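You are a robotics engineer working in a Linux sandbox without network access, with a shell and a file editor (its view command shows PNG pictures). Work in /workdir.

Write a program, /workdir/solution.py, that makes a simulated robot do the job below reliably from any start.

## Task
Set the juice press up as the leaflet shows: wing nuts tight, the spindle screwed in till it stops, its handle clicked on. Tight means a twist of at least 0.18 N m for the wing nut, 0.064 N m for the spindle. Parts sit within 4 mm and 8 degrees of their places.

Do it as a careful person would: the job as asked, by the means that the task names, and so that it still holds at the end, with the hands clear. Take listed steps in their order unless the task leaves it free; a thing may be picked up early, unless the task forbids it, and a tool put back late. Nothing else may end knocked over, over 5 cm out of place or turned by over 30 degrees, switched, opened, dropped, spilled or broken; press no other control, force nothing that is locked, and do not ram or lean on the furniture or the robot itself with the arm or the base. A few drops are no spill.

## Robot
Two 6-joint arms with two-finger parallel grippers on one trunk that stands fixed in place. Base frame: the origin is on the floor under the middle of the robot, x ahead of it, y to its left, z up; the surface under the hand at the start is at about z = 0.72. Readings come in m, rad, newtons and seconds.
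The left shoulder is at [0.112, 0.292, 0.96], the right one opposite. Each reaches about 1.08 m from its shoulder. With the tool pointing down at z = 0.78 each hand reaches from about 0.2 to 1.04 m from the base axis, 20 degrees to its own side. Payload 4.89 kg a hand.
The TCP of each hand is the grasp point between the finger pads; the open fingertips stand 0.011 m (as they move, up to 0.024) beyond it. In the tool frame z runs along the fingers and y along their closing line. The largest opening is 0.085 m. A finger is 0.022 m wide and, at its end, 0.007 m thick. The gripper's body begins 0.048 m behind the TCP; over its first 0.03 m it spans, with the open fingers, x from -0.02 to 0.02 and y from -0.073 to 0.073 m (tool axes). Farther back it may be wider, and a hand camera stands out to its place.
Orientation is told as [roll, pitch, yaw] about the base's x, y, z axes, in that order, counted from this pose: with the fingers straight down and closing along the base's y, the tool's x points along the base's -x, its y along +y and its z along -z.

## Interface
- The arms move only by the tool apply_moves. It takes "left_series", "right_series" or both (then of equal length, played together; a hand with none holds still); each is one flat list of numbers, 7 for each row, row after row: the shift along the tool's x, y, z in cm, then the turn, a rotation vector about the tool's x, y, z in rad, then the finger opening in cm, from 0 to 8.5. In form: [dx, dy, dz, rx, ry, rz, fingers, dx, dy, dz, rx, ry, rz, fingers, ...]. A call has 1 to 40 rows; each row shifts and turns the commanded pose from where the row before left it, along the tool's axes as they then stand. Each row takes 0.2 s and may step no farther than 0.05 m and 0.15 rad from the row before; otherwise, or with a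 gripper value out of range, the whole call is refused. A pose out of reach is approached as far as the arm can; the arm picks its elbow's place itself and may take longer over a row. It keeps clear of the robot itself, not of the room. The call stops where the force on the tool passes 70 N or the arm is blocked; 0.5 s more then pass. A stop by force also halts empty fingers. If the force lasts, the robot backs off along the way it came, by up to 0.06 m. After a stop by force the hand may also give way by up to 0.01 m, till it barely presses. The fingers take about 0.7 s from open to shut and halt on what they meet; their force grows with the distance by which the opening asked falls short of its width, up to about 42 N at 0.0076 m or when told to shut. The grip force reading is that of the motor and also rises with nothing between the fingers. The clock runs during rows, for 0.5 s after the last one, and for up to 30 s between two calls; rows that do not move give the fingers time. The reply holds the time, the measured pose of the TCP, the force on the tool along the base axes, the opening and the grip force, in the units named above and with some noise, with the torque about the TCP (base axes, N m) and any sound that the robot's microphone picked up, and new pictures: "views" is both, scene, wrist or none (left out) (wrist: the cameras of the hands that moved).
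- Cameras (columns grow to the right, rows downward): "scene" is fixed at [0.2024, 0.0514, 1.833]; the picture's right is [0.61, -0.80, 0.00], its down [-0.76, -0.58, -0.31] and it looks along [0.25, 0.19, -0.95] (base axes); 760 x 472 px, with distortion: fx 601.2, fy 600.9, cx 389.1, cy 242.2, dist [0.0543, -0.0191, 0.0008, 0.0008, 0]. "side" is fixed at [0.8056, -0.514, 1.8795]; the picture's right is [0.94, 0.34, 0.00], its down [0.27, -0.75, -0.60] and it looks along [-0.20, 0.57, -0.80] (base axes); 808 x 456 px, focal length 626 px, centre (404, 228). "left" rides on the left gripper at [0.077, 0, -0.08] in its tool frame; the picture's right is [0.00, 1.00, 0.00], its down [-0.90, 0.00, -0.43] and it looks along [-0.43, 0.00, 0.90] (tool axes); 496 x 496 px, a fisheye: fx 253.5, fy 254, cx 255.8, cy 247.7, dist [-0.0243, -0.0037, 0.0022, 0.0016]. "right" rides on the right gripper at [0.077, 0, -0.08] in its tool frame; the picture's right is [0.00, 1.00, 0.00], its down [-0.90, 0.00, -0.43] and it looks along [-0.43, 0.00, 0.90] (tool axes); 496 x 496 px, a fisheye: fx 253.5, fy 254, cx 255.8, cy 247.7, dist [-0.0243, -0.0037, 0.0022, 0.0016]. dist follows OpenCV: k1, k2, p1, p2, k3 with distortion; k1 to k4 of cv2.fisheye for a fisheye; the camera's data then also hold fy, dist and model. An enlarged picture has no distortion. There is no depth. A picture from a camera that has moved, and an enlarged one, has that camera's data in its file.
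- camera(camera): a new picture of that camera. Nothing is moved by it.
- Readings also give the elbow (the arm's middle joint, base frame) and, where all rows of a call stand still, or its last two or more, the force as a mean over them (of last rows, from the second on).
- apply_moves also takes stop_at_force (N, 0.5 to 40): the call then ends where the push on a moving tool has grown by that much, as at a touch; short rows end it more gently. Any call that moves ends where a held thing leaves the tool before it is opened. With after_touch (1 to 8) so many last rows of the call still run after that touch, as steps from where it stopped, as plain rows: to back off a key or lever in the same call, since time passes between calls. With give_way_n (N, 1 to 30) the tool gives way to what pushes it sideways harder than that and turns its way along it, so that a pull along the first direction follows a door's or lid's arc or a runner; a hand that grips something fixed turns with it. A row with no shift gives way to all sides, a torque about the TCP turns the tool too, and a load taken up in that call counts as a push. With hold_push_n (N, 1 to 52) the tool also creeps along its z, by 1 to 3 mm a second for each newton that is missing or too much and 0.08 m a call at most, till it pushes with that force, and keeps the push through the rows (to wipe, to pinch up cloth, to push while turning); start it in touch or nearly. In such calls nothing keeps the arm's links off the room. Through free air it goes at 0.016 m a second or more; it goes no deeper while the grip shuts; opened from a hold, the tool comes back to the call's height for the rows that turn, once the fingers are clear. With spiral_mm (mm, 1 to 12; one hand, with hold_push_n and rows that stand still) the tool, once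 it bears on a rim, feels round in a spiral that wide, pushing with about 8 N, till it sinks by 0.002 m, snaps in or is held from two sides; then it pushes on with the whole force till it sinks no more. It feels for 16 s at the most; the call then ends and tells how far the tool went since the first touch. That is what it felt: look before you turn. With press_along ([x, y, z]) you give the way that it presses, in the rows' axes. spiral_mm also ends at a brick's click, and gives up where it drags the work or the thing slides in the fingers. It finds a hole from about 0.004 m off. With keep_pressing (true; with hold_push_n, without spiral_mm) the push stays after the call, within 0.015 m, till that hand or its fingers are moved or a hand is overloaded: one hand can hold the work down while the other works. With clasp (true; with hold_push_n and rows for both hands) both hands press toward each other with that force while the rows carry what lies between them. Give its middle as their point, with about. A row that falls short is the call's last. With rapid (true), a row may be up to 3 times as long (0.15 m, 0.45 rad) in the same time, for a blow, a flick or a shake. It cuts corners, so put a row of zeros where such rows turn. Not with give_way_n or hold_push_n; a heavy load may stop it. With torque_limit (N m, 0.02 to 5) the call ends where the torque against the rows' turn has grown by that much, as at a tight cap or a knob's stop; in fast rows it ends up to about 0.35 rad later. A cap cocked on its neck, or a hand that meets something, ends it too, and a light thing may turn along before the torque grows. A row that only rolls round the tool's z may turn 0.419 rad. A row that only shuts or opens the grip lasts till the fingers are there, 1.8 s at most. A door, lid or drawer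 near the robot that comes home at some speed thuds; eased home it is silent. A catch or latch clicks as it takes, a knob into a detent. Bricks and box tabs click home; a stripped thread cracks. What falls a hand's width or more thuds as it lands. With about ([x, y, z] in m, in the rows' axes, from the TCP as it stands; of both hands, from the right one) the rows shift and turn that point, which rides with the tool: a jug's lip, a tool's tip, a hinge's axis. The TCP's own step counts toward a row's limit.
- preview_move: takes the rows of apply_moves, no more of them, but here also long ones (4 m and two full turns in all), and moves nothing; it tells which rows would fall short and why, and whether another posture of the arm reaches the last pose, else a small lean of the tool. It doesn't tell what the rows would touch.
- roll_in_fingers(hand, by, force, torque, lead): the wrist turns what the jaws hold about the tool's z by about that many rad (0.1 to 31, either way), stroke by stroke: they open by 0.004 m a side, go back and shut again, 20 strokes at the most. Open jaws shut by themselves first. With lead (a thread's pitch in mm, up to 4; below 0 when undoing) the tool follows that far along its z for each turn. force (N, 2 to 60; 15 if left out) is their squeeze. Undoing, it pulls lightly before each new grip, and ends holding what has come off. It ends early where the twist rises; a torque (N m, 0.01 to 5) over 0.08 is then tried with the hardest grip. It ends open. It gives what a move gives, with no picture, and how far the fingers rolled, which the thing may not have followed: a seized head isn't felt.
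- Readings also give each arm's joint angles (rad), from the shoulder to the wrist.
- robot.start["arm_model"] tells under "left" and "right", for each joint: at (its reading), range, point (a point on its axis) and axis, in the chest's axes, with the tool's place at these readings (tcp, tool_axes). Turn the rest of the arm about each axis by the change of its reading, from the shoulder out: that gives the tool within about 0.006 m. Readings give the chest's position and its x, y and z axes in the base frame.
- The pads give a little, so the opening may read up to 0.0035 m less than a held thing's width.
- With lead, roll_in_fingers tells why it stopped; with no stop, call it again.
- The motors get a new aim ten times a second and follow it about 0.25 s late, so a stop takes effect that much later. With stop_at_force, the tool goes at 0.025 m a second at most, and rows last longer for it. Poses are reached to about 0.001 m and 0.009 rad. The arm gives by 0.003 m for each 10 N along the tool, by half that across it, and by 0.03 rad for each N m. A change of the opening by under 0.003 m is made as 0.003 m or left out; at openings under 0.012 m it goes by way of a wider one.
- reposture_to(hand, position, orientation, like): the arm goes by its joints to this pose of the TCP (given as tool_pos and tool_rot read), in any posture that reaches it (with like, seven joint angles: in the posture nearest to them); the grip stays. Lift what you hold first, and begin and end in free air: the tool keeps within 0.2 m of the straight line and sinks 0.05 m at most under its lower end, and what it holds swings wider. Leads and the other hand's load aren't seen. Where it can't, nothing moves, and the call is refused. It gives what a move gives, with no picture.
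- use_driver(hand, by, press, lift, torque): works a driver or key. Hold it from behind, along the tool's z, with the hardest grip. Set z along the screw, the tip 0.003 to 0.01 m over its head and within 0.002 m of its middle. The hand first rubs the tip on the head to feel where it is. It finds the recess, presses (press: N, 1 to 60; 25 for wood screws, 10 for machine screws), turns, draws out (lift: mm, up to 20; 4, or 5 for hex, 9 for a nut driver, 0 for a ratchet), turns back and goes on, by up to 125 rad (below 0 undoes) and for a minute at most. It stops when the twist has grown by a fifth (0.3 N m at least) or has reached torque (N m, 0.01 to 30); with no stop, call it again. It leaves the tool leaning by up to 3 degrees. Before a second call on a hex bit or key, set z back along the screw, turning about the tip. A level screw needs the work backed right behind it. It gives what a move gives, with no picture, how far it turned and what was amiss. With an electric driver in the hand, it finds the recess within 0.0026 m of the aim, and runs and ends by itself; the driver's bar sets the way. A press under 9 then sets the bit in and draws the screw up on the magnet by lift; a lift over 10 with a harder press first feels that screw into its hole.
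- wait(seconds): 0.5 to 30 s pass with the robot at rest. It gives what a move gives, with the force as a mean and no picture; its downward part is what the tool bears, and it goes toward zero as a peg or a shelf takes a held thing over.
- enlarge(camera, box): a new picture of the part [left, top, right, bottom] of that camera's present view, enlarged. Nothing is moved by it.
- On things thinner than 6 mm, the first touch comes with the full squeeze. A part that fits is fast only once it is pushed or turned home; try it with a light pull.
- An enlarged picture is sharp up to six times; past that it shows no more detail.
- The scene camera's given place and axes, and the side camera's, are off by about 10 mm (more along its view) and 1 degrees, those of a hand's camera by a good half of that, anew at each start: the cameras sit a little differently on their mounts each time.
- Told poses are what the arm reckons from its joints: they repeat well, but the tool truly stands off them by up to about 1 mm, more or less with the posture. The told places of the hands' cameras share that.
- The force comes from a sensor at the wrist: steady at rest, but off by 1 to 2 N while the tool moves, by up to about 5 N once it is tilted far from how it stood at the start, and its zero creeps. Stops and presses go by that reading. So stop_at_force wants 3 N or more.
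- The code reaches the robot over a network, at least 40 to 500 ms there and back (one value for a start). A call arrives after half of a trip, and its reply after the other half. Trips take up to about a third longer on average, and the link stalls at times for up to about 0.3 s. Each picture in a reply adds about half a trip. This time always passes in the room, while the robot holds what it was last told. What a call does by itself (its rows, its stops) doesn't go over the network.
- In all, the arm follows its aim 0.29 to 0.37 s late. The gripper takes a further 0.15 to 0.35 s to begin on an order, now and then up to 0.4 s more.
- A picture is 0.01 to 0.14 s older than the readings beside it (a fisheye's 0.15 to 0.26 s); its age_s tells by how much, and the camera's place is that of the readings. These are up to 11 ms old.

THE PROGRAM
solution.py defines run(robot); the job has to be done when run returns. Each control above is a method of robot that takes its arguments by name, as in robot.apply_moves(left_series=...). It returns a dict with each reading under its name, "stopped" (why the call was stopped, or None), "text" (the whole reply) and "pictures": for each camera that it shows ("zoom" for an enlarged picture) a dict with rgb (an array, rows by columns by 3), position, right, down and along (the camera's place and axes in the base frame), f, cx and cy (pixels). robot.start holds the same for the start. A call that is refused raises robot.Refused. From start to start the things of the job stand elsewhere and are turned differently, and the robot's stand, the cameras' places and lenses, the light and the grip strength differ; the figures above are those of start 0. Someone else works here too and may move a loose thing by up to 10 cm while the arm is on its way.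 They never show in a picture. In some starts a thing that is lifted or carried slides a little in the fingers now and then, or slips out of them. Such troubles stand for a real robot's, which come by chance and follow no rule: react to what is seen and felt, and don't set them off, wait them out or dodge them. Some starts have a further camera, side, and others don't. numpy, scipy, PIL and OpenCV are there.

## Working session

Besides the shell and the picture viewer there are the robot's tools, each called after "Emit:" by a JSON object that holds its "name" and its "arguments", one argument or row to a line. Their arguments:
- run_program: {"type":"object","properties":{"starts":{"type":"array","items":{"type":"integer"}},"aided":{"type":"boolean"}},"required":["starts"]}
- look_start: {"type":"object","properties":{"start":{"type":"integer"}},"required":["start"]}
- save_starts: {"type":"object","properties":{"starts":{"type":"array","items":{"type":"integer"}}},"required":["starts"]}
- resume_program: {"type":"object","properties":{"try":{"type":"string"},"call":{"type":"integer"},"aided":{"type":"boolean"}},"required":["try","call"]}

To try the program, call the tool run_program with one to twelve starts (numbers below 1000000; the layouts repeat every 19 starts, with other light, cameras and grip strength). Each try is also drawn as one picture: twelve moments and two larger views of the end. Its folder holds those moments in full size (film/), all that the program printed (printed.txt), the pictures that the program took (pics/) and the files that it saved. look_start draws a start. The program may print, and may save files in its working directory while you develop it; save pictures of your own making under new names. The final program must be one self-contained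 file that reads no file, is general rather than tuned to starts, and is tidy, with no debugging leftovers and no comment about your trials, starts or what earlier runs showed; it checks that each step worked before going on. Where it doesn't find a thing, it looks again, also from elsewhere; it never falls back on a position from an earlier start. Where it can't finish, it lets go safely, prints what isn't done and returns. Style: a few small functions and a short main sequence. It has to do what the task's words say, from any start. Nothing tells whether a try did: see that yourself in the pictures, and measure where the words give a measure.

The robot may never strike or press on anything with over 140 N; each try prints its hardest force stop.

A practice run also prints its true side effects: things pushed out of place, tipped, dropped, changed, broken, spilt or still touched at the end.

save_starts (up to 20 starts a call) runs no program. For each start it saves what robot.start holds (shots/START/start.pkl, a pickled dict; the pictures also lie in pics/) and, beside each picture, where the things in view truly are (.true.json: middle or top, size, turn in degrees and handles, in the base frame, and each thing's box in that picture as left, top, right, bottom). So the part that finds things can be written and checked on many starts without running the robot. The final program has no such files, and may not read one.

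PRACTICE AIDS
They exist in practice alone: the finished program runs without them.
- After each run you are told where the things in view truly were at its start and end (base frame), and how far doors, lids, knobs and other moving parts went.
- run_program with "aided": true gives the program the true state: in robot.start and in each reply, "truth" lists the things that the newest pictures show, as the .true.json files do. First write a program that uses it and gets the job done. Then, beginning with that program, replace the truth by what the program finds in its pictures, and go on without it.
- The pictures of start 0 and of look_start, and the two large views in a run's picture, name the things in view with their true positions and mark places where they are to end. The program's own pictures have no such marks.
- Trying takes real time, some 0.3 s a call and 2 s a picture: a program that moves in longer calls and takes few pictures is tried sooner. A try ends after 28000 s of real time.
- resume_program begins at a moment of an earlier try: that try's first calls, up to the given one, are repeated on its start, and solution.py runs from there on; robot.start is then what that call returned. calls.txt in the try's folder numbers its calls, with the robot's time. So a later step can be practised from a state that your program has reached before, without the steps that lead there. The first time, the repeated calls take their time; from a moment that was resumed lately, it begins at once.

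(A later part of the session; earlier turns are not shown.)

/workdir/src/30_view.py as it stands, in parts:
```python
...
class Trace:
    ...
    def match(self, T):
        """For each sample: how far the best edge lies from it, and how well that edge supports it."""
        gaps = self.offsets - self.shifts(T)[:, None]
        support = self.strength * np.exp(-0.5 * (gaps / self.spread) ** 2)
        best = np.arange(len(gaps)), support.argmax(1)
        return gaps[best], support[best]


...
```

```bash
cd /workdir && cat src/60_cell.py src/70_survey.py src/80_grips.py src/90_steps.py
```

```text
# ---------------------------------------------------------------- the workplace

TURNS = [spin(Z, a) @ spin(Y, tilt) @ spin(Z, yaw - a) @ DOWN for tilt in (0, 13, 26, 39, 52)
         for a in range(0, 360 if tilt else 1, 30) for yaw in range(0, 360, 30)]


class Part:
    """A thing and its pose, if known. hold is its pose in the tool frame while it is held."""

    def __init__(self, model):
        self.model, self.T, self.hold, self.seated = model, None, None, False

    @property
    def middle(self):
        return put(self.T, self.model.middle)


class Cell:
    """All that is known to stand on the bench, and the ways of the hand among it."""

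    def __init__(self, robot):
        self.robot, self.hand, self.held = robot, Hand(robot), None
        self.parts = [Part(model) for model in (
            FRAME, BOARD, BEAM, PAN, BASKET, PLATE, BEAKER, DISC, SPINDLE, HANDLE, NUT, NUT, WASHER, WASHER)]
        self.frame, self.board = self.parts[:2]

    @property
    def table(self):
        return self.frame.T[2, 3]

    def things(self, *without):
        """Models and poses of all that stands about."""
        things = [(p.model, p.T) for p in self.parts if p.T is not None and p not in (self.held, *without)]
        return things if self.frame.T is None else [(BENCH, self.frame.T), *things]

    def room(self, T, opening, *without):
        """Gaps round the open hand at a tool pose; negative if the arm cannot go there."""
        things = self.things(*without)
        if not reachable(T) or any(m.distance(at, forearm(T)).min() < 0.075 for m, at in things[:2]):
            return np.array([-1.0])
        return gaps(gripper(round(opening)), T, things)

    def clearance(self, T):
        """The least gap round the hand, and round what it holds, at a tool pose."""
        least = self.room(T, self.hand.gap).min()
        return min(least, *gaps(self.held.model, T @ self.held.hold, self.things())) if self.held else least

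    def route(self, B):
        """Waypoints to a tool pose: straight if that is clear, else up, across and down."""
        def clear(first, last, need):
            return all(self.clearance(T) >= need for T in leg(first, last, 0.025))
        A, floor = self.hand.aim, self.table + 0.12
        near = min(A[2, 3], B[2, 3]) > floor or np.linalg.norm((A - B)[:2, 3]) < 0.1
        if near and clear(A, B, min(self.clearance(A), self.clearance(B)) - MM):
            return [B]
        for top in max(A[2, 3], B[2, 3], floor + 0.02) + np.arange(0, 0.32, 0.03):
            over = [within_reach(raised(T, top - T[2, 3])) for T in (A, B)]
            for way in (over, [over[0], rolled(pose((0.45, self.frame.T[1, 3] - 0.1, top)) @ DOWN, 0), over[1]]):
                if (all(clear(*pair, FAR) for pair in itertools.pairwise(way))
                        and clear(A, over[0], min(self.clearance(A), 2 * MM) - MM) and clear(over[1], B, MM)):
                    return [*way, B]
        raise Trouble('there is no free way for the arm')

    def travel(self, B):
        stopped = self.hand.move(*self.route(B))
        if stopped or apart(self.hand.T, B)[0] > 5 * MM:
            raise Trouble(f'the arm did not arrive: {stopped}')

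    def view(self, point, radius, distance, wish):
        """Pictures a point from a free pose, turned as nearly as wished as can be."""
        def unlike(turn):
            return apart(turn, wish)[1] + 2 * np.linalg.norm(put(turn, SIGHT) - put(wish, SIGHT))
        for turn in sorted([wish, *TURNS], key=unlike):
            T = pose(point - put(turn, CAMERA + distance * SIGHT)) @ turn
            if put(turn, SIGHT)[2] < -0.6 and self.clearance(T) >= FAR:
                self.travel(T)
                return self.hand.look(point, radius)
        raise Trouble('there is no free place to look from')


# ---------------------------------------------------------------- finding the press and its parts

def freedom(across, up, tilt, yaw):
    """How far a pose may be off, from mm and degrees."""
    return np.r_[np.array([across, across, up]) * MM, np.radians([tilt, tilt, yaw])]


def best(fits):
    return max(fits, key=lambda found: found[1], default=(None, 0))


def park_right_hand(robot):
    T = tool_pose(robot.start, 'right')
    path = [pose(at) @ DOWN for at in np.linspace(T[:3, 3], (0.42, -0.48, 1.15), 16)]
    if robot.apply_moves(right_series=series([T, *path[1:]], 85))['stopped']:
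        raise Trouble('the right arm could not be moved aside')


def find_frame(cell):
    """Looks over the table, from several places if need be, for the press frame."""
    hand = cell.hand
    for x, y, yaw in ((0.45, 0.22, 0), (0.55, 0.1, 20), (0.45, 0.0, -20), (0.65, 0.25, 0)):
        hand.move(pose((x, y, 1.16)) @ gaze(yaw, 15))
        ahead = np.array([x + 0.2, y, 0.72])
        for T in candidates(FRAME, np.eye(4), [hand.look(ahead, 1)], ahead, 0.35, [ahead[2]]):
            view, base = hand.look(put(T, FRAME.middle), 0.24), pose(FRAME.solids[0].middle)
            T, score = best(fit(FRAME, T @ base @ spin(Z, turn) @ inv(base), [view], freedom(25, 10, 1, 8),
                                np.array([20, 12, 8, 5, 3, 2, 1]) * MM) for turn in range(0, 360, 90))
            if score > 0.3:
                cell.frame.T = level(T)
                return view
    raise Trouble('the press frame was not found')


def scan(cell):
    """Pictures of the whole work area, from many sides."""
    return [cell.view(put(cell.frame.T, np.array(at) * MM), radius * MM, distance * MM, gaze(yaw, slant))
            for at, radius, distance, yaw, slant in (
                ((-20, 0, 90), 190, 370, -80, 30), ((-200, 180, 0), 240, 460, 0, 5),
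                ((-20, 0, 90), 170, 330, 0, 48), ((-200, -190, 0), 240, 460, 0, 5),
                ((0, -230, 0), 240, 460, 45, 5), ((-20, 0, 90), 200, 450, 90, 35),
                ((-20, 0, 90), 190, 330, 155, 5), ((20, 190, 0), 240, 460, 70, 10))]


def survey(cell):
    """Finds the frame, calibrates the hand camera on it, and notes where the parts lie."""
    views = [find_frame(cell), *scan(cell)]
    for reaches in (narrowing(8, 2), narrowing(1.5)):
        cell.frame.T, score = fit(FRAME, cell.frame.T, views, freedom(15, 10, 0, 3), reaches, lens=cell.hand.lens)
    if score < 0.35:
        raise Trouble('the hand camera could not be calibrated')
    for part in cell.parts[1:]:
        T, score = spot(cell, part, views[1:], put(cell.frame.T, -0.11 * X), 0.38)
        part.T = T if score > 0.35 else None


OTHER_TURNS = {BOARD: [(0, 0, 180)], BEAM: [(25, 0, 0), (-25, 0, 0), (0, 10, 0), (0, -10, 0)],
               NUT: [(30, 0, 0), (-30, 0, 0), (0, 0, 30), (0, 0, -30), (0, 25, 0), (0, -25, 0)]}


def narrowing(first, last=0.5):
    """Search widths from first down to last mm."""
    return np.geomspace(first, last, int(np.log(first / last) / 0.45) + 2) * MM


def refit(model, T, views, others):
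    """Fits a part that lies near a pose, from other heights and turns too while the fit is poor."""
    views = [view for view in views if view.shows(view.project(put(T, model.middle)), -30)]
    slack, fits = np.clip(model.radius / MM / 5, 4, 10), []
    starts = [(0, (0, 0, 0)), *[(0, turn) for turn in OTHER_TURNS.get(model, ())], (8, (0, 0, 0)), (-8, (0, 0, 0))]
    for rise, turn in starts if views else ():
        back = np.mean([unit(view.eye - T[:3, 3]) for view in views], axis=0)
        at = nudge(model, T, np.r_[back * rise * MM, T[:3, :3] @ np.radians(turn)])
        at, score = fit(model, at, views, freedom(slack, slack, 10, 10), narrowing(slack, 2), others)
        if model is PAN and score > 0.3:
            at = best(fit(SPOUT, at @ spin(Z, a), views, freedom(0, 0, 0, 4), [2 * MM], [(PAN, at @ spin(Z, a)), *others])
                      for a in range(0, 360, 6))[0]
        fits.append(fit(model, at, views, freedom(3, 3, 5, 5), narrowing(1.3), others))
        if not 0.15 < best(fits)[1] < 0.58:
            break
    return best(fits)


def steadied(cell, part, T, score, views):
    """A fitted pose, stood level on the table or the board if the views allow that."""
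    floor = min(cell.table, cell.table + 8 * MM, key=lambda z: abs(T[2, 3] - z))
    if lean(T) > 7 or abs(T[2, 3] - floor) > 4 * MM:
        return T, score
    top = pose(2 * part.model.middle)
    flat = level(T @ top) @ inv(top)
    flat, merit = fit(part.model, raised(flat, floor - flat[2, 3]), views, freedom(3, 0.5, 0, 3), narrowing(1.3), cell.things(part)[1:])
    return (flat, score) if merit > 0.8 * score else (T, score)


def spot(cell, part, views, middle, half):
    """The best place for a part in an area of the views, and its score."""
    model, others = part.model, cell.things(part)[1:]
    floors, room = cell.table + np.array([0, 8, 17]) * MM, functools.partial(BENCH.distance, cell.frame.T)
    T, score = best(refit(model, T, views, others) for rest in model.rests
                    for T in candidates(model, rest, views, middle, half, floors, others, room))
    return steadied(cell, part, T, score, views) if score > 0.2 else (None, 0)


def recheck(cell, part, views, least=0.45):
    """Refits a part near where it was; False if the newest view does not show it there."""
    others = cell.things(part)[1:]
    T, score = refit(part.model, part.T, views, others)
    if score < 0.58:
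        T, score = best([(T, score), spot(cell, part, views, part.middle, 0.015)])
    if score < least or fit(part.model, T, views[-1:], freedom(0.3, 0.3, 0.3, 0.3), [0.7 * MM], others)[1] < least:
        return False
    part.T = steadied(cell, part, T, score, views)[0]
    return True


def close_look(cell, part, slant=0):
    heading = np.degrees(np.arctan2(-cell.hand.T[0, 1], cell.hand.T[1, 1]))
    return cell.view(part.middle, part.model.radius + 0.04, 0.27 + part.model.radius / 2, gaze(heading, slant))


def wide_looks(cell, near):
    """Ever wider areas to search, each as (views, middle, half its width)."""
    if near is not None:
        near = np.r_[near[:2], cell.table]
        yield [cell.view(near, 0.19, 0.42, gaze(0, slant)) for slant in (0, 25)], near, 0.15
    for _ in range(2):
        yield scan(cell), put(cell.frame.T, -0.11 * X), 0.38


def search(cell, part):
    """Looks for a part round where it was last, then everywhere; returns close views of it."""
    near, part.T = None if part.T is None else part.middle, None
    for views, middle, half in wide_looks(cell, near):
        part.T = spot(cell, part, views, middle, half)[0]
        if part.T is not None:
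            views = [close_look(cell, part, slant) for slant in (30, 0)]
            if recheck(cell, part, views):
                return views
            part.T = None
    raise Trouble(f'the {part.model.name} was not found')


# ---------------------------------------------------------------- choosing grips

Grip = collections.namedtuple('Grip', 'T width opening cost')
ROUND, HALVES = [spin(Z, a) for a in range(0, 360, 15)], [np.eye(4), spin(Z, 180)]
TILTS = (0, 12, -12, 24, -24, 35, -35, 45, -45)


def grips(frames, width, bites, tilts=TILTS, spare=14, cost=0):
    """Grips that close along the y of some frames in a part; the tips go a bite (mm) past them."""
    return [Grip(frame @ DOWN @ spin(Y, tilt) @ pose(Z * (bite - fingertip(width)) * MM), width, width + spare,
                 cost + abs(tilt) / 20 + 0.5 * rank)
            for frame in frames for tilt in tilts for rank, bite in enumerate(bites)]


def around(turns, x=0, y=0, z=0):
    """Frames at a point (mm), turned about the part's axis, and turned round if it is off that axis."""
    return [turn @ pose(np.array([x, y, z]) * MM) @ half for turn in turns for half in (HALVES if x or y else HALVES[:1])]


ACROSS = [spin(Z, 90), spin(Z, -90)]
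GRIPS = {
    BEAKER: grips(around(ROUND, z=28), 44, (10, 5)),
    PAN: grips(around(ROUND, y=52.6, z=16), 4, (9, 4), spare=16),
    DISC: grips(around(ROUND, z=5), 60, (3.2, 0.5), spare=12),
    BASKET: grips(around(ROUND, y=42.3, z=68), 2.6, (7, 3), spare=16),
    PLATE: grips(around(ROUND, z=21), 24, (10, 5)),
    BEAM: [grip for x in (0, 15, 30, 45) for grip in grips(around(HALVES, x=x, z=8), 28, (5, 2, -1), cost=x / 15)],
    WASHER: grips(around(ROUND, z=1.6), 24, (3.4, 1), TILTS[:5], spare=12),
    NUT: grips(around(ACROSS, z=14), 37.6, (7, 4, 2), (0, *range(-55, -30, 5), *range(35, 60, 5), *range(-135, -60, 15), *range(75, 150, 15)), spare=10),
    SPINDLE: grips(around(ROUND, z=93), 28, (9,), (0,)),
    HANDLE: grips(around(HALVES, z=9), 26, (7, 4)),
}


def way_in(T):
    """The most upright direction in the plane of the pads."""
    return unit(Z - T[2, 1] * T[:3, 1])


def backed(T, distance):
    return pose(way_in(T) * distance) @ T


def tightness(cell, part, T, shut, opening):
    """A cost for how hemmed in the hand is on its way to a tool pose; inf if it does not fit."""
    if lean(T @ DOWN) > 57 or not reachable(T) or not reachable(backed(T, HOVER)):
        return np.inf
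    cost = 30 * max(overreach(T) + 0.02, 0) + max(abs(posture(T)[1]) - 2.4, 0)
    for distance, gap in ((0, shut), (4 * MM, opening), (20 * MM, opening), (40 * MM, opening), (HOVER, opening)):
        room = cell.room(backed(T, distance), gap, part)
        if room.min() < 0.6 * MM:
            return np.inf
        cost += (np.clip(1 - room / (7 * MM), 0, 1) ** 2).sum() * (distance > 0)
    return cost


HOVER, LET_GO = 0.06, 6


def plan(cell, part, goals, options):
    """The cheapest (grip, goal) with room for the hand both where the part lies and at the goal."""
    if min(gaps(part.model, raised(part.T, h * MM), cell.things(part)).min() for h in (8, 18, 30)) < -2.5 * MM:
        return None
    choice, least, known, roll = None, np.inf, {}, posture(cell.hand.aim)[1]
    for base, grip in sorted(((grip.cost + abs(posture(part.T @ grip.T)[1] - roll) / 4, grip) for grip in options),
                             key=lambda item: item[0]):
        if base >= least:
            break
        pick = part.T @ grip.T
        base += tightness(cell, part, pick, grip.width, grip.opening)
        if base >= least or gaps(jaws(round(grip.opening)), grip.T, [(part.model, np.eye(4))]).min() < MM:
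            continue
        for extra, goal in goals:
            place = goal @ grip.T
            cost, key = base + extra + abs(posture(place)[1] - posture(pick)[1]) / 4, (place.round(4) + 0).tobytes()
            if cost < least and key not in known:
                known[key] = tightness(cell, part, place, grip.width, grip.width + LET_GO)
            if cost < least and cost + known[key] < least:
                choice, least = (grip, goal), cost + known[key]
    return choice


def free_places(cell, part, rest):
    """Poses, with costs, in which a part can be put down on the bare table for a while."""
    model, F = part.model, cell.frame.T
    spots = put(F, np.array([(x, y, 0.004) for x in np.arange(-0.37, 0.1, 0.02) for y in np.arange(-0.32, 0.3, 0.02)]))
    room = np.min([(Model('', *m.solids[1:]) if m is BENCH else m).distance(T, spots) for m, T in cell.things(part)], axis=0)
    room = np.minimum(room, spots[:, 0] - F[0, 3] + 0.43) - model.radius
    cost = 3 * np.linalg.norm(spots - part.middle, axis=1) + 20 * np.maximum(0.07 - room, 0) + np.where(room < 0.015, np.inf, 0)
    places = []
    while len(places) < 60 and np.isfinite(cost.min()):
        x, y, _ = spots[cost.argmin()]
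        if cell.room(pose((x, y, cell.table + 0.06)) @ DOWN, 60, part).min() > 0:
            places += [(cost.min(), pose((x, y, 0)) @ resting(model, turn @ rest, cell.table)) for turn in ROUND[::2]]
        cost[np.linalg.norm(spots[:, :2] - (x, y), axis=1) < 0.07] = np.inf
    return places


# ---------------------------------------------------------------- handling parts

Step = collections.namedtuple('Step', 'model on at turns entry finish', defaults=[None])


def place_of(cell, step):
    """The pose in which a step's part belongs, over the part that it sits on."""
    x, y, z = np.array(step.at) * MM
    support = next(part for part in cell.parts if part.model is step.on)
    return support, pose((*put(support.T, np.array([x, y, 0]))[:2], cell.table + z), turn_of(cell.frame.T))


def next_move(cell, part, goals, options):
    """A grip and a goal for the part, else a grip and a place on the way; None if it is hemmed in."""
    choice = goals and plan(cell, part, goals, options)
    if choice:
        return *choice, True
    for rest in part.model.rests:
        choice = plan(cell, part, free_places(cell, part, rest), GRIPS[part.model])
        if choice:
            return *choice, False
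```

```bash
cd /workdir && cat dev/hooks.py dev/exp3.py dev/replay.py dev/evalplan.py dev/view.py dev/build.py dev/evalclose.py
```

```text
# ======== dev hooks
import pickle, time, traceback
LOG = []; TRUTH = {}; NOTES = open('notes.txt', 'w'); CALLS = [0]; CLOCK = [0]
def say(*a):
    print(f'[{CALLS[0]} {CLOCK[0]:.0f}s]', *[np.round(x, 4).tolist() if isinstance(x, (np.ndarray, float)) else x for x in a], file=NOTES, flush=True)
class Logged:
    def __init__(s, robot):
        s._r = robot; s.start = robot.start; s.Refused = robot.Refused
        s.keep('start', {}, robot.start)
    def keep(s, name, k, r):
        CLOCK[0] = r.get('time_s', CLOCK[0])
        for t in r.get('truth') or []: TRUTH[(t['name'], tuple(np.round(t.get('middle', t.get('centre', (0, 0, 0)))[:2], 2)))] = t
        d = dict(r); d['pictures'] = {c: dict(p, rgb=cv2.imencode('.png', p['rgb'], [cv2.IMWRITE_PNG_COMPRESSION, 1])[1]) for c, p in (r.get('pictures') or {}).items()}
        with open('log.pkl', 'ab') as f: pickle.dump((CALLS[0], name, k, d), f)
    def __getattr__(s, name):
        def call(**k):
            r = getattr(s._r, name)(**k); CALLS[0] += 1; s.keep(name, k, r); return r
        return call
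def record(tag, **k):
    with open('rec.pkl', 'ab') as f: pickle.dump((CALLS[0], tag, k), f)
_look = Hand.look
def look(self, point, radius):
    v = _look(self, point, radius); v.call = CALLS[0]
    record('look', T=self.T, gap=self.gap, point=point, radius=radius); return v
Hand.look = look
def run(robot):
    robot = Logged(robot); cell = Cell(robot)
    try:
        park_right_hand(robot)
        views, score = survey(cell)
        record('survey', F=cell.frame.T, error=cell.hand.lens.error, score=score)
        say('frame', cell.frame.T[:3, 3], turn_of(cell.frame.T), score, cell.hand.lens.error[:3, 3], turn_of(cell.hand.lens.error))
        names = {'juice beaker': BEAKER, 'juice pan': PAN, 'drain disc': DISC, 'press basket': BASKET, 'pressing plate': PLATE, 'cross beam': BEAM, 'washer': WASHER, 'wing nut': NUT, 'spindle': SPINDLE, 'press handle': HANDLE}
        todo = [(names[t['name']], np.array(t.get('middle', t.get('centre')))) for t in TRUTH.values() if t['name'] in names]
        record('truth', truth=list(TRUTH.values()))
        while todo:
            todo.sort(key=lambda t: np.linalg.norm(t[1] - cell.hand.T[:3, 3]))
            m, p = todo.pop(0)
            for slant in (0, 35):
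                record('closeup', name=m.name, p=p)
                cell.view(p, m.radius + 0.015, 0.26 + m.radius / 2, gaze(10, slant))
    except Exception:
        say(traceback.format_exc()); print('failed')
import sys,pickle,time,json,glob; sys.path.insert(0,'/workdir/dev')
from view import *
g=load(); globals().update({k:v for k,v in g.items() if not k.startswith('__')})
def stream(p):
    with open(p,'rb') as f:
        while True:
            try: yield pickle.load(f)
            except EOFError: return
class Run:
    def __init__(s,d):
        s.d=d=(glob.glob(f'/workdir/runs/{d}')+glob.glob(f'/workdir/runs/{d}*'))[0]; s.log={c:(n,k,r) for c,n,k,r in stream(d+'/log.pkl')}; s.rec=list(stream(d+'/rec.pkl'))
        s.start=dict(s.log[0][2]); s.start['pictures']={c:s.dec(p) for c,p in s.start['pictures'].items()}
        s.lens=Lens(s.start['pictures']['left']) if 'left' in s.start['pictures'] else None
        for c,t,k in s.rec:
            if t=='survey': s.F=k['F']; s.lens.error=k['error']
            if t=='truth': s.truth=k['truth']
        s.looks={c:k for c,t,k in s.rec if t=='look'}
    def dec(s,p): return dict(p,rgb=cv2.imdecode(p['rgb'],1))
    def view(s,c):
        k=s.looks[c]; p=s.dec(list(s.log[c][2]['pictures'].values())[0]); v=View(p,s.lens,[(jaws(round(k['gap'])),k['T'])]); v.call=c; v.tool=k['T']; return v
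    def survey(s):
        e=[c for c,t,k in s.rec if t=='survey'][0]; return [s.view(c) for c in s.looks if c<=e][1:]
    def get(s,tag): return [(c,k) for c,t,k in s.rec if t==tag]
exec(open('/workdir/dev/evalfind.py').read().split("if __name__")[0])
STEPS=[Step(BEAKER,FRAME,(RING_X,0,12),ROUND,4),Step(PAN,FRAME,(0,0,62),ROUND[:1],9),Step(DISC,PAN,(0,0,65),ROUND,21),Step(BASKET,PAN,(0,0,65),ROUND,21),Step(PLATE,BASKET,(0,0,123.7),ROUND,16),Step(BEAM,FRAME,(0,0,196),ACROSS,34),
 *[Step(WASHER,FRAME,(0,y,215),ROUND,18) for y in(-POST_Y,POST_Y)],*[Step(NUT,FRAME,(0,y,215.2),ROUND,15) for y in(-POST_Y,POST_Y)],Step(SPINDLE,BEAM,(0,0,222),ROUND,0),Step(HANDLE,SPINDLE,(0,0,255),ACROSS,14)]
for s in map(int,sys.argv[1:]):
    R=run_of(s); cell=cell_of(R); line=[]; t00=time.time()
    for p,T in zip(cell.parts,pickle.load(open(f'/workdir/dev/close{s}.pkl','rb'))): p.T=T
    cell.hand.aim=pose((.5,.2,1.1))@DOWN; cell.hand.gap=40
    def move(part,goals,opts,depth=0):
        for i in range(4):
            c=next_move(cell,part,goals,opts)
            if not c:
                for o in sorted([o for o in cell.parts[2:] if o is not part and not o.seated and o.T is not None],key=lambda o:gaps(o.model,o.T,[(part.model,part.T)]).min())[:1]:
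                    if depth==0: line.append('BLOCK'); move(o,None,None,1); break
                else: return
                if depth: line.append('FAIL'); return
                continue
            grip,goal,final=c; A=part.T@grip.T; B=goal@grip.T
            try:
                cell.hand.gap=grip.opening; w=cell.route(backed(A,HOVER)); cell.hand.aim=raised(A,.04); cell.held=part; part.hold=inv(grip.T); cell.hand.gap=grip.width
                w=cell.route(raised(B,.045))
            except Trouble as e: line.append('NOROUTE')
            cell.held=None; cell.hand.aim=backed(B,HOVER); part.T=goal
            if lean(A@DOWN)>3 or not final: line.append(f"{part.model.name.split()[-1][:4]} {lean(A@DOWN):.0f}>{lean(B@DOWN):.0f}{'' if final else '*'}")
            if final or depth: return True
        line.append('FAIL '+part.model.name)
    for st in STEPS:
        ps=[p for p in cell.parts if p.model is st.model and not p.seated and p.T is not None]
        if not ps: line.append('none'); continue
        p=ps[0]; sup,G=place_of(cell,st); t0=time.time()
        opts=[g_ for g_ in GRIPS[st.model] if st.model not in(NUT,) or lean(g_.T@DOWN)<1]
        move(p,[(0,G@t) for t in st.turns],opts); p.seated=True
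        if st.model is SPINDLE: p.T=raised(p.T,-.067)
        if time.time()-t0>4: line.append(f'({st.model.name[-4:]} {time.time()-t0:.0f}s)')
    print(s,f'{time.time()-t00:.0f}s',' | '.join(line),flush=True)
import numpy as np, cv2
def load(*names, g=None):
    import glob
    g = {} if g is None else g
    for f in sorted(glob.glob('/workdir/src/*.py')):
        if not names or any(f.split('/')[-1].startswith(n) for n in names):
            exec(compile(open(f).read(), f, 'exec'), g)
    return g
def mont(ims,out='pics/m.png',cols=3,size=None):
    ims=[cv2.resize(i,(size,int(size*i.shape[0]/i.shape[1])),interpolation=cv2.INTER_AREA) if size else i for i in ims]
    h=max(i.shape[0] for i in ims); w=max(i.shape[1] for i in ims); rows=-(-len(ims)//cols)
    W=np.zeros((rows*h,cols*w,3),np.uint8)
    for k,i in enumerate(ims): W[k//cols*h:k//cols*h+i.shape[0],k%cols*w:k%cols*w+i.shape[1]]=i
    cv2.imwrite(out,W[...,::-1])
def overlay(view,things,others=(),scale=1,crop=None,text=''):
    im=cv2.resize(view.rgb,None,fx=scale,fy=scale,interpolation=cv2.INTER_CUBIC); alluv=[]
    for m,T in things:
        k,sil=m.seen_edges(T,view.eye,[o for o in others if o[0] is not m])
        P=m.edges[k,:3]@T[:3,:3].T+T[:3,3]
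        uv=(view.project(P)+.5)*scale-.5; alluv.append(uv)
        for (u,v),s in zip(uv,sil):
            if abs(u)<5000 and abs(v)<5000: cv2.circle(im,(int(round(u*16)),int(round(v*16))),16,(0,255,255) if s else (255,0,255),-1,cv2.LINE_AA,4)
    if crop and len(np.vstack(alluv)):
        uv=np.vstack(alluv); c=(uv.min(0)+uv.max(0))/2; w=max((uv.max(0)-uv.min(0)).max()*.6,20)
        s=crop/2/w; im=cv2.warpAffine(im,np.array([[s,0,crop/2-s*c[0]],[0,s,crop/2-s*c[1]]]),(crop,crop),flags=cv2.INTER_LINEAR)
    if text: cv2.putText(im,text,(3,14),0,.45,(255,255,0),1,cv2.LINE_AA)
    return im
import sys, glob
src=''.join(open(f).read() for f in sorted(glob.glob('/workdir/src/*.py'))).rstrip('\n')+'\n'
for f in sys.argv[1:]: src+='\n\n'+open(f).read()
compile(src,'solution.py','exec'); open('/workdir/solution.py','w').write(src); print(src.count('\n'),'lines')
exec(open('/workdir/dev/evalfind.py').read().split("if __name__")[0])
for s in map(int,sys.argv[1:]):
    R=run_of(s); cell=cell_of(R); t0=time.time(); line=[]
    for p,T in zip(cell.parts,pickle.load(open(f'/workdir/dev/found{s}.pkl','rb'))): p.T=T
    for n,t,calls in sorted(closeups(R),key=lambda c:c[0]):
        m=g[n]; p=min((p for p in cell.parts if p.model is m),key=lambda p:np.linalg.norm(p.middle-t['centre']) if p.T is not None else .05)
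        T,sc=spot(cell,p,[R.view(c) for c in calls],np.array(t['centre']),.03)
        if T is None: line.append(n[:4]+' NONE'); continue
        p.T=T; l=m.corners; e=np.linalg.norm(put(T,(l.min(0)+l.max(0))/2)-t['centre'])*1000; dl=lean(T)-t['tilt']
        line.append(f"{n[:4]} {sc*100:.0f}"+(f" !!{e:.0f}mm {dl:.0f}d" if e>1.6 or abs(dl)>2 else ''))
    print(s,f'{time.time()-t0:.0f}s',' | '.join(line),flush=True)
    pickle.dump([p.T for p in cell.parts],open(f'/workdir/dev/close{s}.pkl','wb'))
```

View /workdir/start0/pics/000_scene.png

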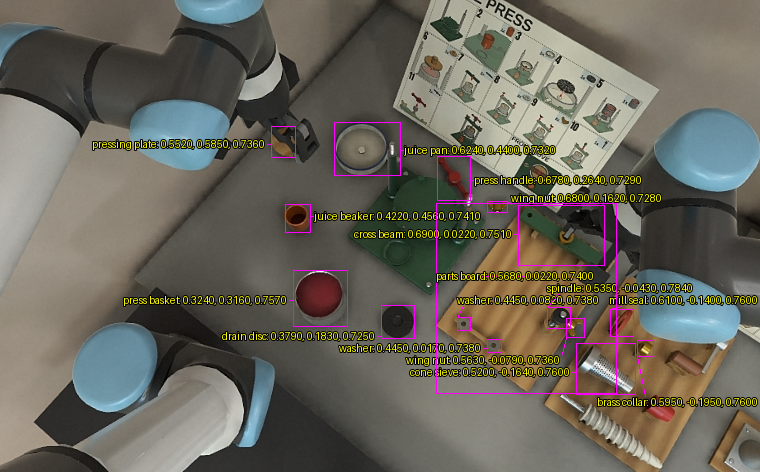

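```bash
cd /workdir && head -22 all_truth.txt; cat dev/evalfind.py dev/closeups.py
```

```text
START 0 [0.4244, 0.4237, 1.1007] [0.5603, -0.0155, 1.0759] [-0.0001, -0.0001, 0.96] ['scene', 'right', 'left', 'side']
    brass collar [0.595, -0.195, 0.76] [0.023, 0.023, 0.012] -124.0 90 [0.748, 0.772] 
    cone sieve [0.52, -0.164, 0.76] [0.054, 0.054, 0.088] 89.0 90 [0.733, 0.787] 
    cross beam [0.69, 0.022, 0.751] [0.184, 0.028, 0.026] -90.0 0 [0.738, 0.764] 
    drain disc [0.379, 0.183, 0.725] [0.059, 0.059, 0.01] -52.0 0 [0.72, 0.73] 
    juice beaker [0.422, 0.456, 0.741] [0.044, 0.043, 0.042] -54.0 0 [0.72, 0.762] 
    juice pan [0.624, 0.44, 0.732] [0.107, 0.134, 0.024] 19.0 0 [0.72, 0.744] 
    mill seal [0.61, -0.14, 0.76] [0.054, 0.054, 0.006] -13.0 90 [0.733, 0.787] 
    parts board [0.568, 0.022, 0.74] [0.2, 0.305, 0.04] -90.0 0 [0.72, 0.76] 
    press basket [0.324, 0.316, 0.757] [0.086, 0.086, 0.075] 106.0 0 [0.72, 0.795] 
    press handle [0.678, 0.264, 0.729] [0.104, 0.025, 0.018] 69.0 0 [0.72, 0.738] 
    pressing plate [0.552, 0.585, 0.736] [0.078, 0.078, 0.032] -8.0 0 [0.72, 0.752] 
    spindle [0.535, -0.043, 0.784] [0.027, 0.027, 0.113] -90.0 0 [0.728, 0.841] 
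    washer [0.445, 0.017, 0.738] [0.023, 0.023, 0.003] -90.0 0 [0.737, 0.74] 
    washer [0.445, 0.082, 0.738] [0.023, 0.023, 0.003] -90.0 0 [0.737, 0.74] 
    wing nut [0.563, -0.079, 0.736] [0.038, 0.016, 0.021] 1.0 90 [0.728, 0.744] 
    wing nut [0.68, 0.162, 0.728] [0.038, 0.016, 0.021] 125.0 90 [0.72, 0.736] 
START 1 [0.39, 0.4715, 1.1257] [0.4705, 0.0603, 1.1586] [-0.0001, 0.0001, 0.9601] ['scene', 'right', 'left', 'side']
    cone sieve [0.57, -0.114, 0.76] [0.054, 0.054, 0.088] 89.0 90 [0.733, 0.787] 
    cross beam [0.709, 0.007, 0.746] [0.184, 0.028, 0.026] -8.0 33 [0.728, 0.765] 
    drain disc [0.601, 0.16, 0.733] [0.059, 0.059, 0.01] -26.0 0 [0.728, 0.738] 
    juice beaker [0.436, 0.496, 0.741] [0.044, 0.043, 0.042] 162.0 0 [0.72, 0.762] 
exec(open('/workdir/dev/closeups.py').read())
def cell_of(R):
    class Rb: start=R.start
    cell=Cell(Rb); cell.hand.lens=R.lens; cell.frame.T=R.F; return cell
def truths(R,m): return [t for t in R.truth if t['name'] in NAMES and g[NAMES[t['name']]] is m]
if __name__=='__main__':
  for s in map(int,sys.argv[1:]):
    R=run_of(s); V=R.survey()[1:]; cell=cell_of(R); t0=time.time(); line=[]
    for p in cell.parts[1:]:
        allf=[]; rf=g['refit']
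        def rec(*a): allf.append(rf(*a)); return allf[-1]
        g['refit']=rec; T,sc=spot(cell,p,V,put(R.F,np.array([-.1,0,0])),.38); g['refit']=rf
        p.T=T if sc>.3 else None
        def err(T):
            if T is None: return 999
            C=put(T,p.model.corners); l=p.model.corners; c=put(T,(l.min(0)+l.max(0))/2)
            return min([np.linalg.norm(c-t['centre']) for t in truths(R,p.model)]+[9])*1000
        w=max([r[1] for r in allf if err(r[0])>25],default=0)
        line.append(f"{p.model.name.split()[-1][:4]} {err(T):.0f}{'!!' if err(T)>4 else ''} {sc*100:.0f}({w*100:.0f})")
    print(s,f'{time.time()-t0:.0f}s',' | '.join(line),flush=True)
    pickle.dump([p.T for p in cell.parts],open(f'/workdir/dev/found{s}.pkl','wb'))
exec(open('/workdir/dev/replay.py').read())
NAMES = {'juice beaker': 'BEAKER', 'juice pan': 'PAN', 'drain disc': 'DISC', 'press basket': 'BASKET', 'pressing plate': 'PLATE', 'cross beam': 'BEAM', 'washer': 'WASHER', 'wing nut': 'NUT', 'spindle': 'SPINDLE', 'press handle': 'HANDLE','parts board':'BOARD'}
STARTS=[0,1,2,3,4,5,6,8,10,11,12,13]
def run_of(s):
    return Run(f'007_start{s}')
def closeups(R):
    C=R.get('closeup'); out=[]
    for (c,k),(c2,_) in zip(C[::2],C[1::2]):
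        t=min((t for t in R.truth if t['name'] in NAMES),key=lambda t:np.linalg.norm(np.array(t['centre'])-k['p']))
        calls=[min(x for x in R.looks if x>cc) for cc in (c,c2)]
        out.append((NAMES[t['name']],t,calls))
    return out
def from_truth(m,t):
    T=spin(Z,t['yaw']+(-90 if m.name=='pan' else 90 if m.name=='parts board' else 0))
    if m.name=='wing nut': T=T@spin(X,90)
    return pose(np.array(t['centre'])-put(T,m.middle))@T
```

```bash
cd /workdir && python - <<'E'
import re
cur=None
rows={}
for l in open('all_truth.txt'):
    if l.startswith('START'): cur=int(l.split()[1]); rows[cur]=[]; continue
    m=re.match(r'\s+([a-z ]+?) \[(.*?)\] \[(.*?)\] (\S+) (\S+)',l)
    n=m.group(1)
    if n in('wing nut','cross beam','spindle','press handle','washer'):
        p=[float(x) for x in m.group(2).split(',')]
        rows[cur].append(f"{n.split()[-1][:4]} {p[0]:.2f},{p[1]:.2f},{(p[2]-.72)*1000:.0f} y{float(m.group(4)):.0f}"+(f" t{m.group(5)}" if m.group(5)!='0' else ''))
for k,v in rows.items(): print(k,' | '.join(v))
E
ls pics; ls runs/007_start1/pics | head -5
```

```text
0 beam 0.69,0.02,31 y-90 | hand 0.68,0.26,9 y69 | spin 0.54,-0.04,64 y-90 | wash 0.45,0.02,18 y-90 | wash 0.45,0.08,18 y-90 | nut 0.56,-0.08,16 y1 t90 | nut 0.68,0.16,8 y125 t90
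1 beam 0.71,0.01,26 y-8 t33 | hand 0.74,0.23,9 y-112 | spin 0.58,0.01,64 y-90 | wash 0.49,0.07,18 y-90 | wash 0.49,0.13,18 y-90 | nut 0.36,-0.02,8 y179 t90 | nut 0.36,0.18,8 y51 t90
2 beam 0.48,-0.03,22 y121 t1 | hand 0.68,0.06,17 y39 | spin 0.62,-0.08,64 y-89 | wash 0.53,0.04,18 y-89 | wash 0.53,-0.03,18 y-89 | nut 0.54,0.19,9 y163 t88 | nut 0.73,-0.09,16 y-103 t90
3 beam 0.50,0.08,27 y-10 t9 | hand 0.45,0.21,9 y90 | spin 0.64,-0.04,64 y-90 | wash 0.55,0.02,18 y-90 | wash 0.55,0.08,19 y-90 t8 | nut 0.80,0.21,8 y-93 t90 | nut 0.88,-0.02,8 y22 t90
4 beam 0.57,0.06,26 y89 t26 | hand 0.81,0.20,14 y165 t8 | spin 0.69,-0.04,64 y-90 | wash 0.59,0.08,19 y-91 t26 | wash 0.59,0.02,20 y-90 t24 | nut 0.42,0.07,8 y166 t90 | nut 0.65,0.02,16 y125 t90
5 beam 0.75,0.19,18 y86 t3 | hand 0.59,0.05,17 y-120 | spin 0.58,-0.04,64 y-90 | wash 0.49,0.02,18 y-90 | wash 0.49,0.08,18 y-90 | nut 0.43,-0.05,8 y177 t90 | nut 0.68,0.14,8 y-149 t90
6 beam 0.72,0.01,32 y-144 t1 | hand 0.54,0.15,9 y152 | spin 0.73,-0.09,64 y-90 | wash 0.65,-0.03,19 y-91 t1 | wash 0.65,0.03,18 y-90 | nut 0.92,-0.11,16 y51 t90 | nut 0.93,-0.05,8 y-5 t90
7 beam 0.73,0.09,20 y40 t5 | hand 0.45,0.24,9 y-144 | spin 0.64,-0.09,64 y-90 | wash 0.55,-0.03,18 y-90 | wash 0.55,0.03,18 y-90 | nut 0.75,-0.09,16 y-125 t90 | nut 0.76,-0.03,16 y144 t90
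8 beam 0.84,-0.03,31 y-90 | hand 0.72,0.07,17 y28 | spin 0.69,-0.09,64 y-90 | wash 0.59,-0.03,18 y-90 | wash 0.59,0.03,18 y-90 | nut 0.55,0.03,8 y-101 t132 | nut 0.79,-0.04,16 y49 t90
9 beam 0.65,0.12,28 y-35 t2 | hand 0.37,0.06,9 y130 | spin 0.58,-0.04,64 y-90 | wash 0.49,0.02,18 y-90 | wash 0.49,0.08,18 y-90 | nut 0.45,0.25,8 y-52 t90 | nut 0.64,-0.00,16 y109 t90
10 beam 0.96,0.09,23 y83 t17 | hand 0.87,0.07,17 y-47 t1 | spin 0.83,-0.09,64 y-90 | wash 0.74,-0.03,18 y-90 | wash 0.74,0.03,18 y-90 | nut 0.60,0.08,8 y163 t90 | nut 0.89,-0.01,16 y-162 t90
11 beam 0.83,-0.07,27 y-2 t9 | hand 0.77,0.23,14 y40 t7 | spin 0.62,-0.09,64 y-91 | wash 0.53,-0.03,18 y-91 | wash 0.53,0.04,18 y-91 | nut 0.40,0.15,8 y-115 t90 | nut 0.80,-0.12,16 y-57 t90
12 beam 0.78,0.18,25 y105 t7 | hand 0.69,0.14,17 y-124 | spin 0.64,0.01,64 y-90 | wash 0.55,0.07,18 y-90 | wash 0.55,0.13,18 y-90 | nut 0.42,0.17,8 y-123 t90 | nut 0.54,0.00,16 y24 t90
13 beam 0.81,0.10,31 y84 | hand 0.57,0.03,17 y10 | spin 0.65,0.05,64 y-87 | wash 0.56,0.17,18 y-87 | wash 0.56,0.10,18 y-87 | nut 0.65,0.21,16 y125 t90 | nut 0.83,0.33,8 y-144 t90
14 beam 0.78,0.11,31 y-77 | hand 0.69,0.14,17 y87 | spin 0.64,0.01,64 y-90 | wash 0.55,0.07,18 y-90 | wash 0.55,0.13,18 y-90 | nut 0.46,0.10,8 y170 t90 | nut 0.59,0.18,8 y-67 t90
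15 beam 0.89,0.02,31 y-90 | hand 0.52,-0.04,9 y137 | spin 0.73,-0.04,64 y-90 | wash 0.65,0.02,18 y-90 | wash 0.65,0.08,18 y-90 | nut 0.85,0.05,16 y-71 t90 | nut 0.89,0.20,8 y138 t90
16 beam 0.71,-0.02,21 y168 | hand 0.79,0.17,9 y73 | spin 0.64,-0.09,64 y-90 | wash 0.55,-0.03,18 y-90 | wash 0.55,0.03,18 y-90 | nut 0.40,-0.12,8 y114 t90 | nut 0.53,0.30,8 y176 t90
17 beam 0.69,0.05,25 y-119 t21 | hand 0.47,0.12,9 y-86 | spin 0.57,-0.09,64 y-90 | wash 0.48,-0.03,18 y-90 | wash 0.48,0.03,18 y-90 | nut 0.52,0.03,16 y60 t90 | nut 0.85,-0.10,8 y-35 t90
18 beam 0.79,-0.04,24 y7 t24 | hand 0.35,0.00,9 y142 | spin 0.58,-0.04,64 y-90 | wash 0.49,0.02,18 y-90 | wash 0.49,0.08,18 y-90 | nut 0.54,0.15,10 y88 t87 | nut 0.60,-0.08,9 y165 t84
m.png
m0.png
m1.png
m2.png
000_left.json
000_left.png
000_right.json
000_right.png
000_scene.json
```

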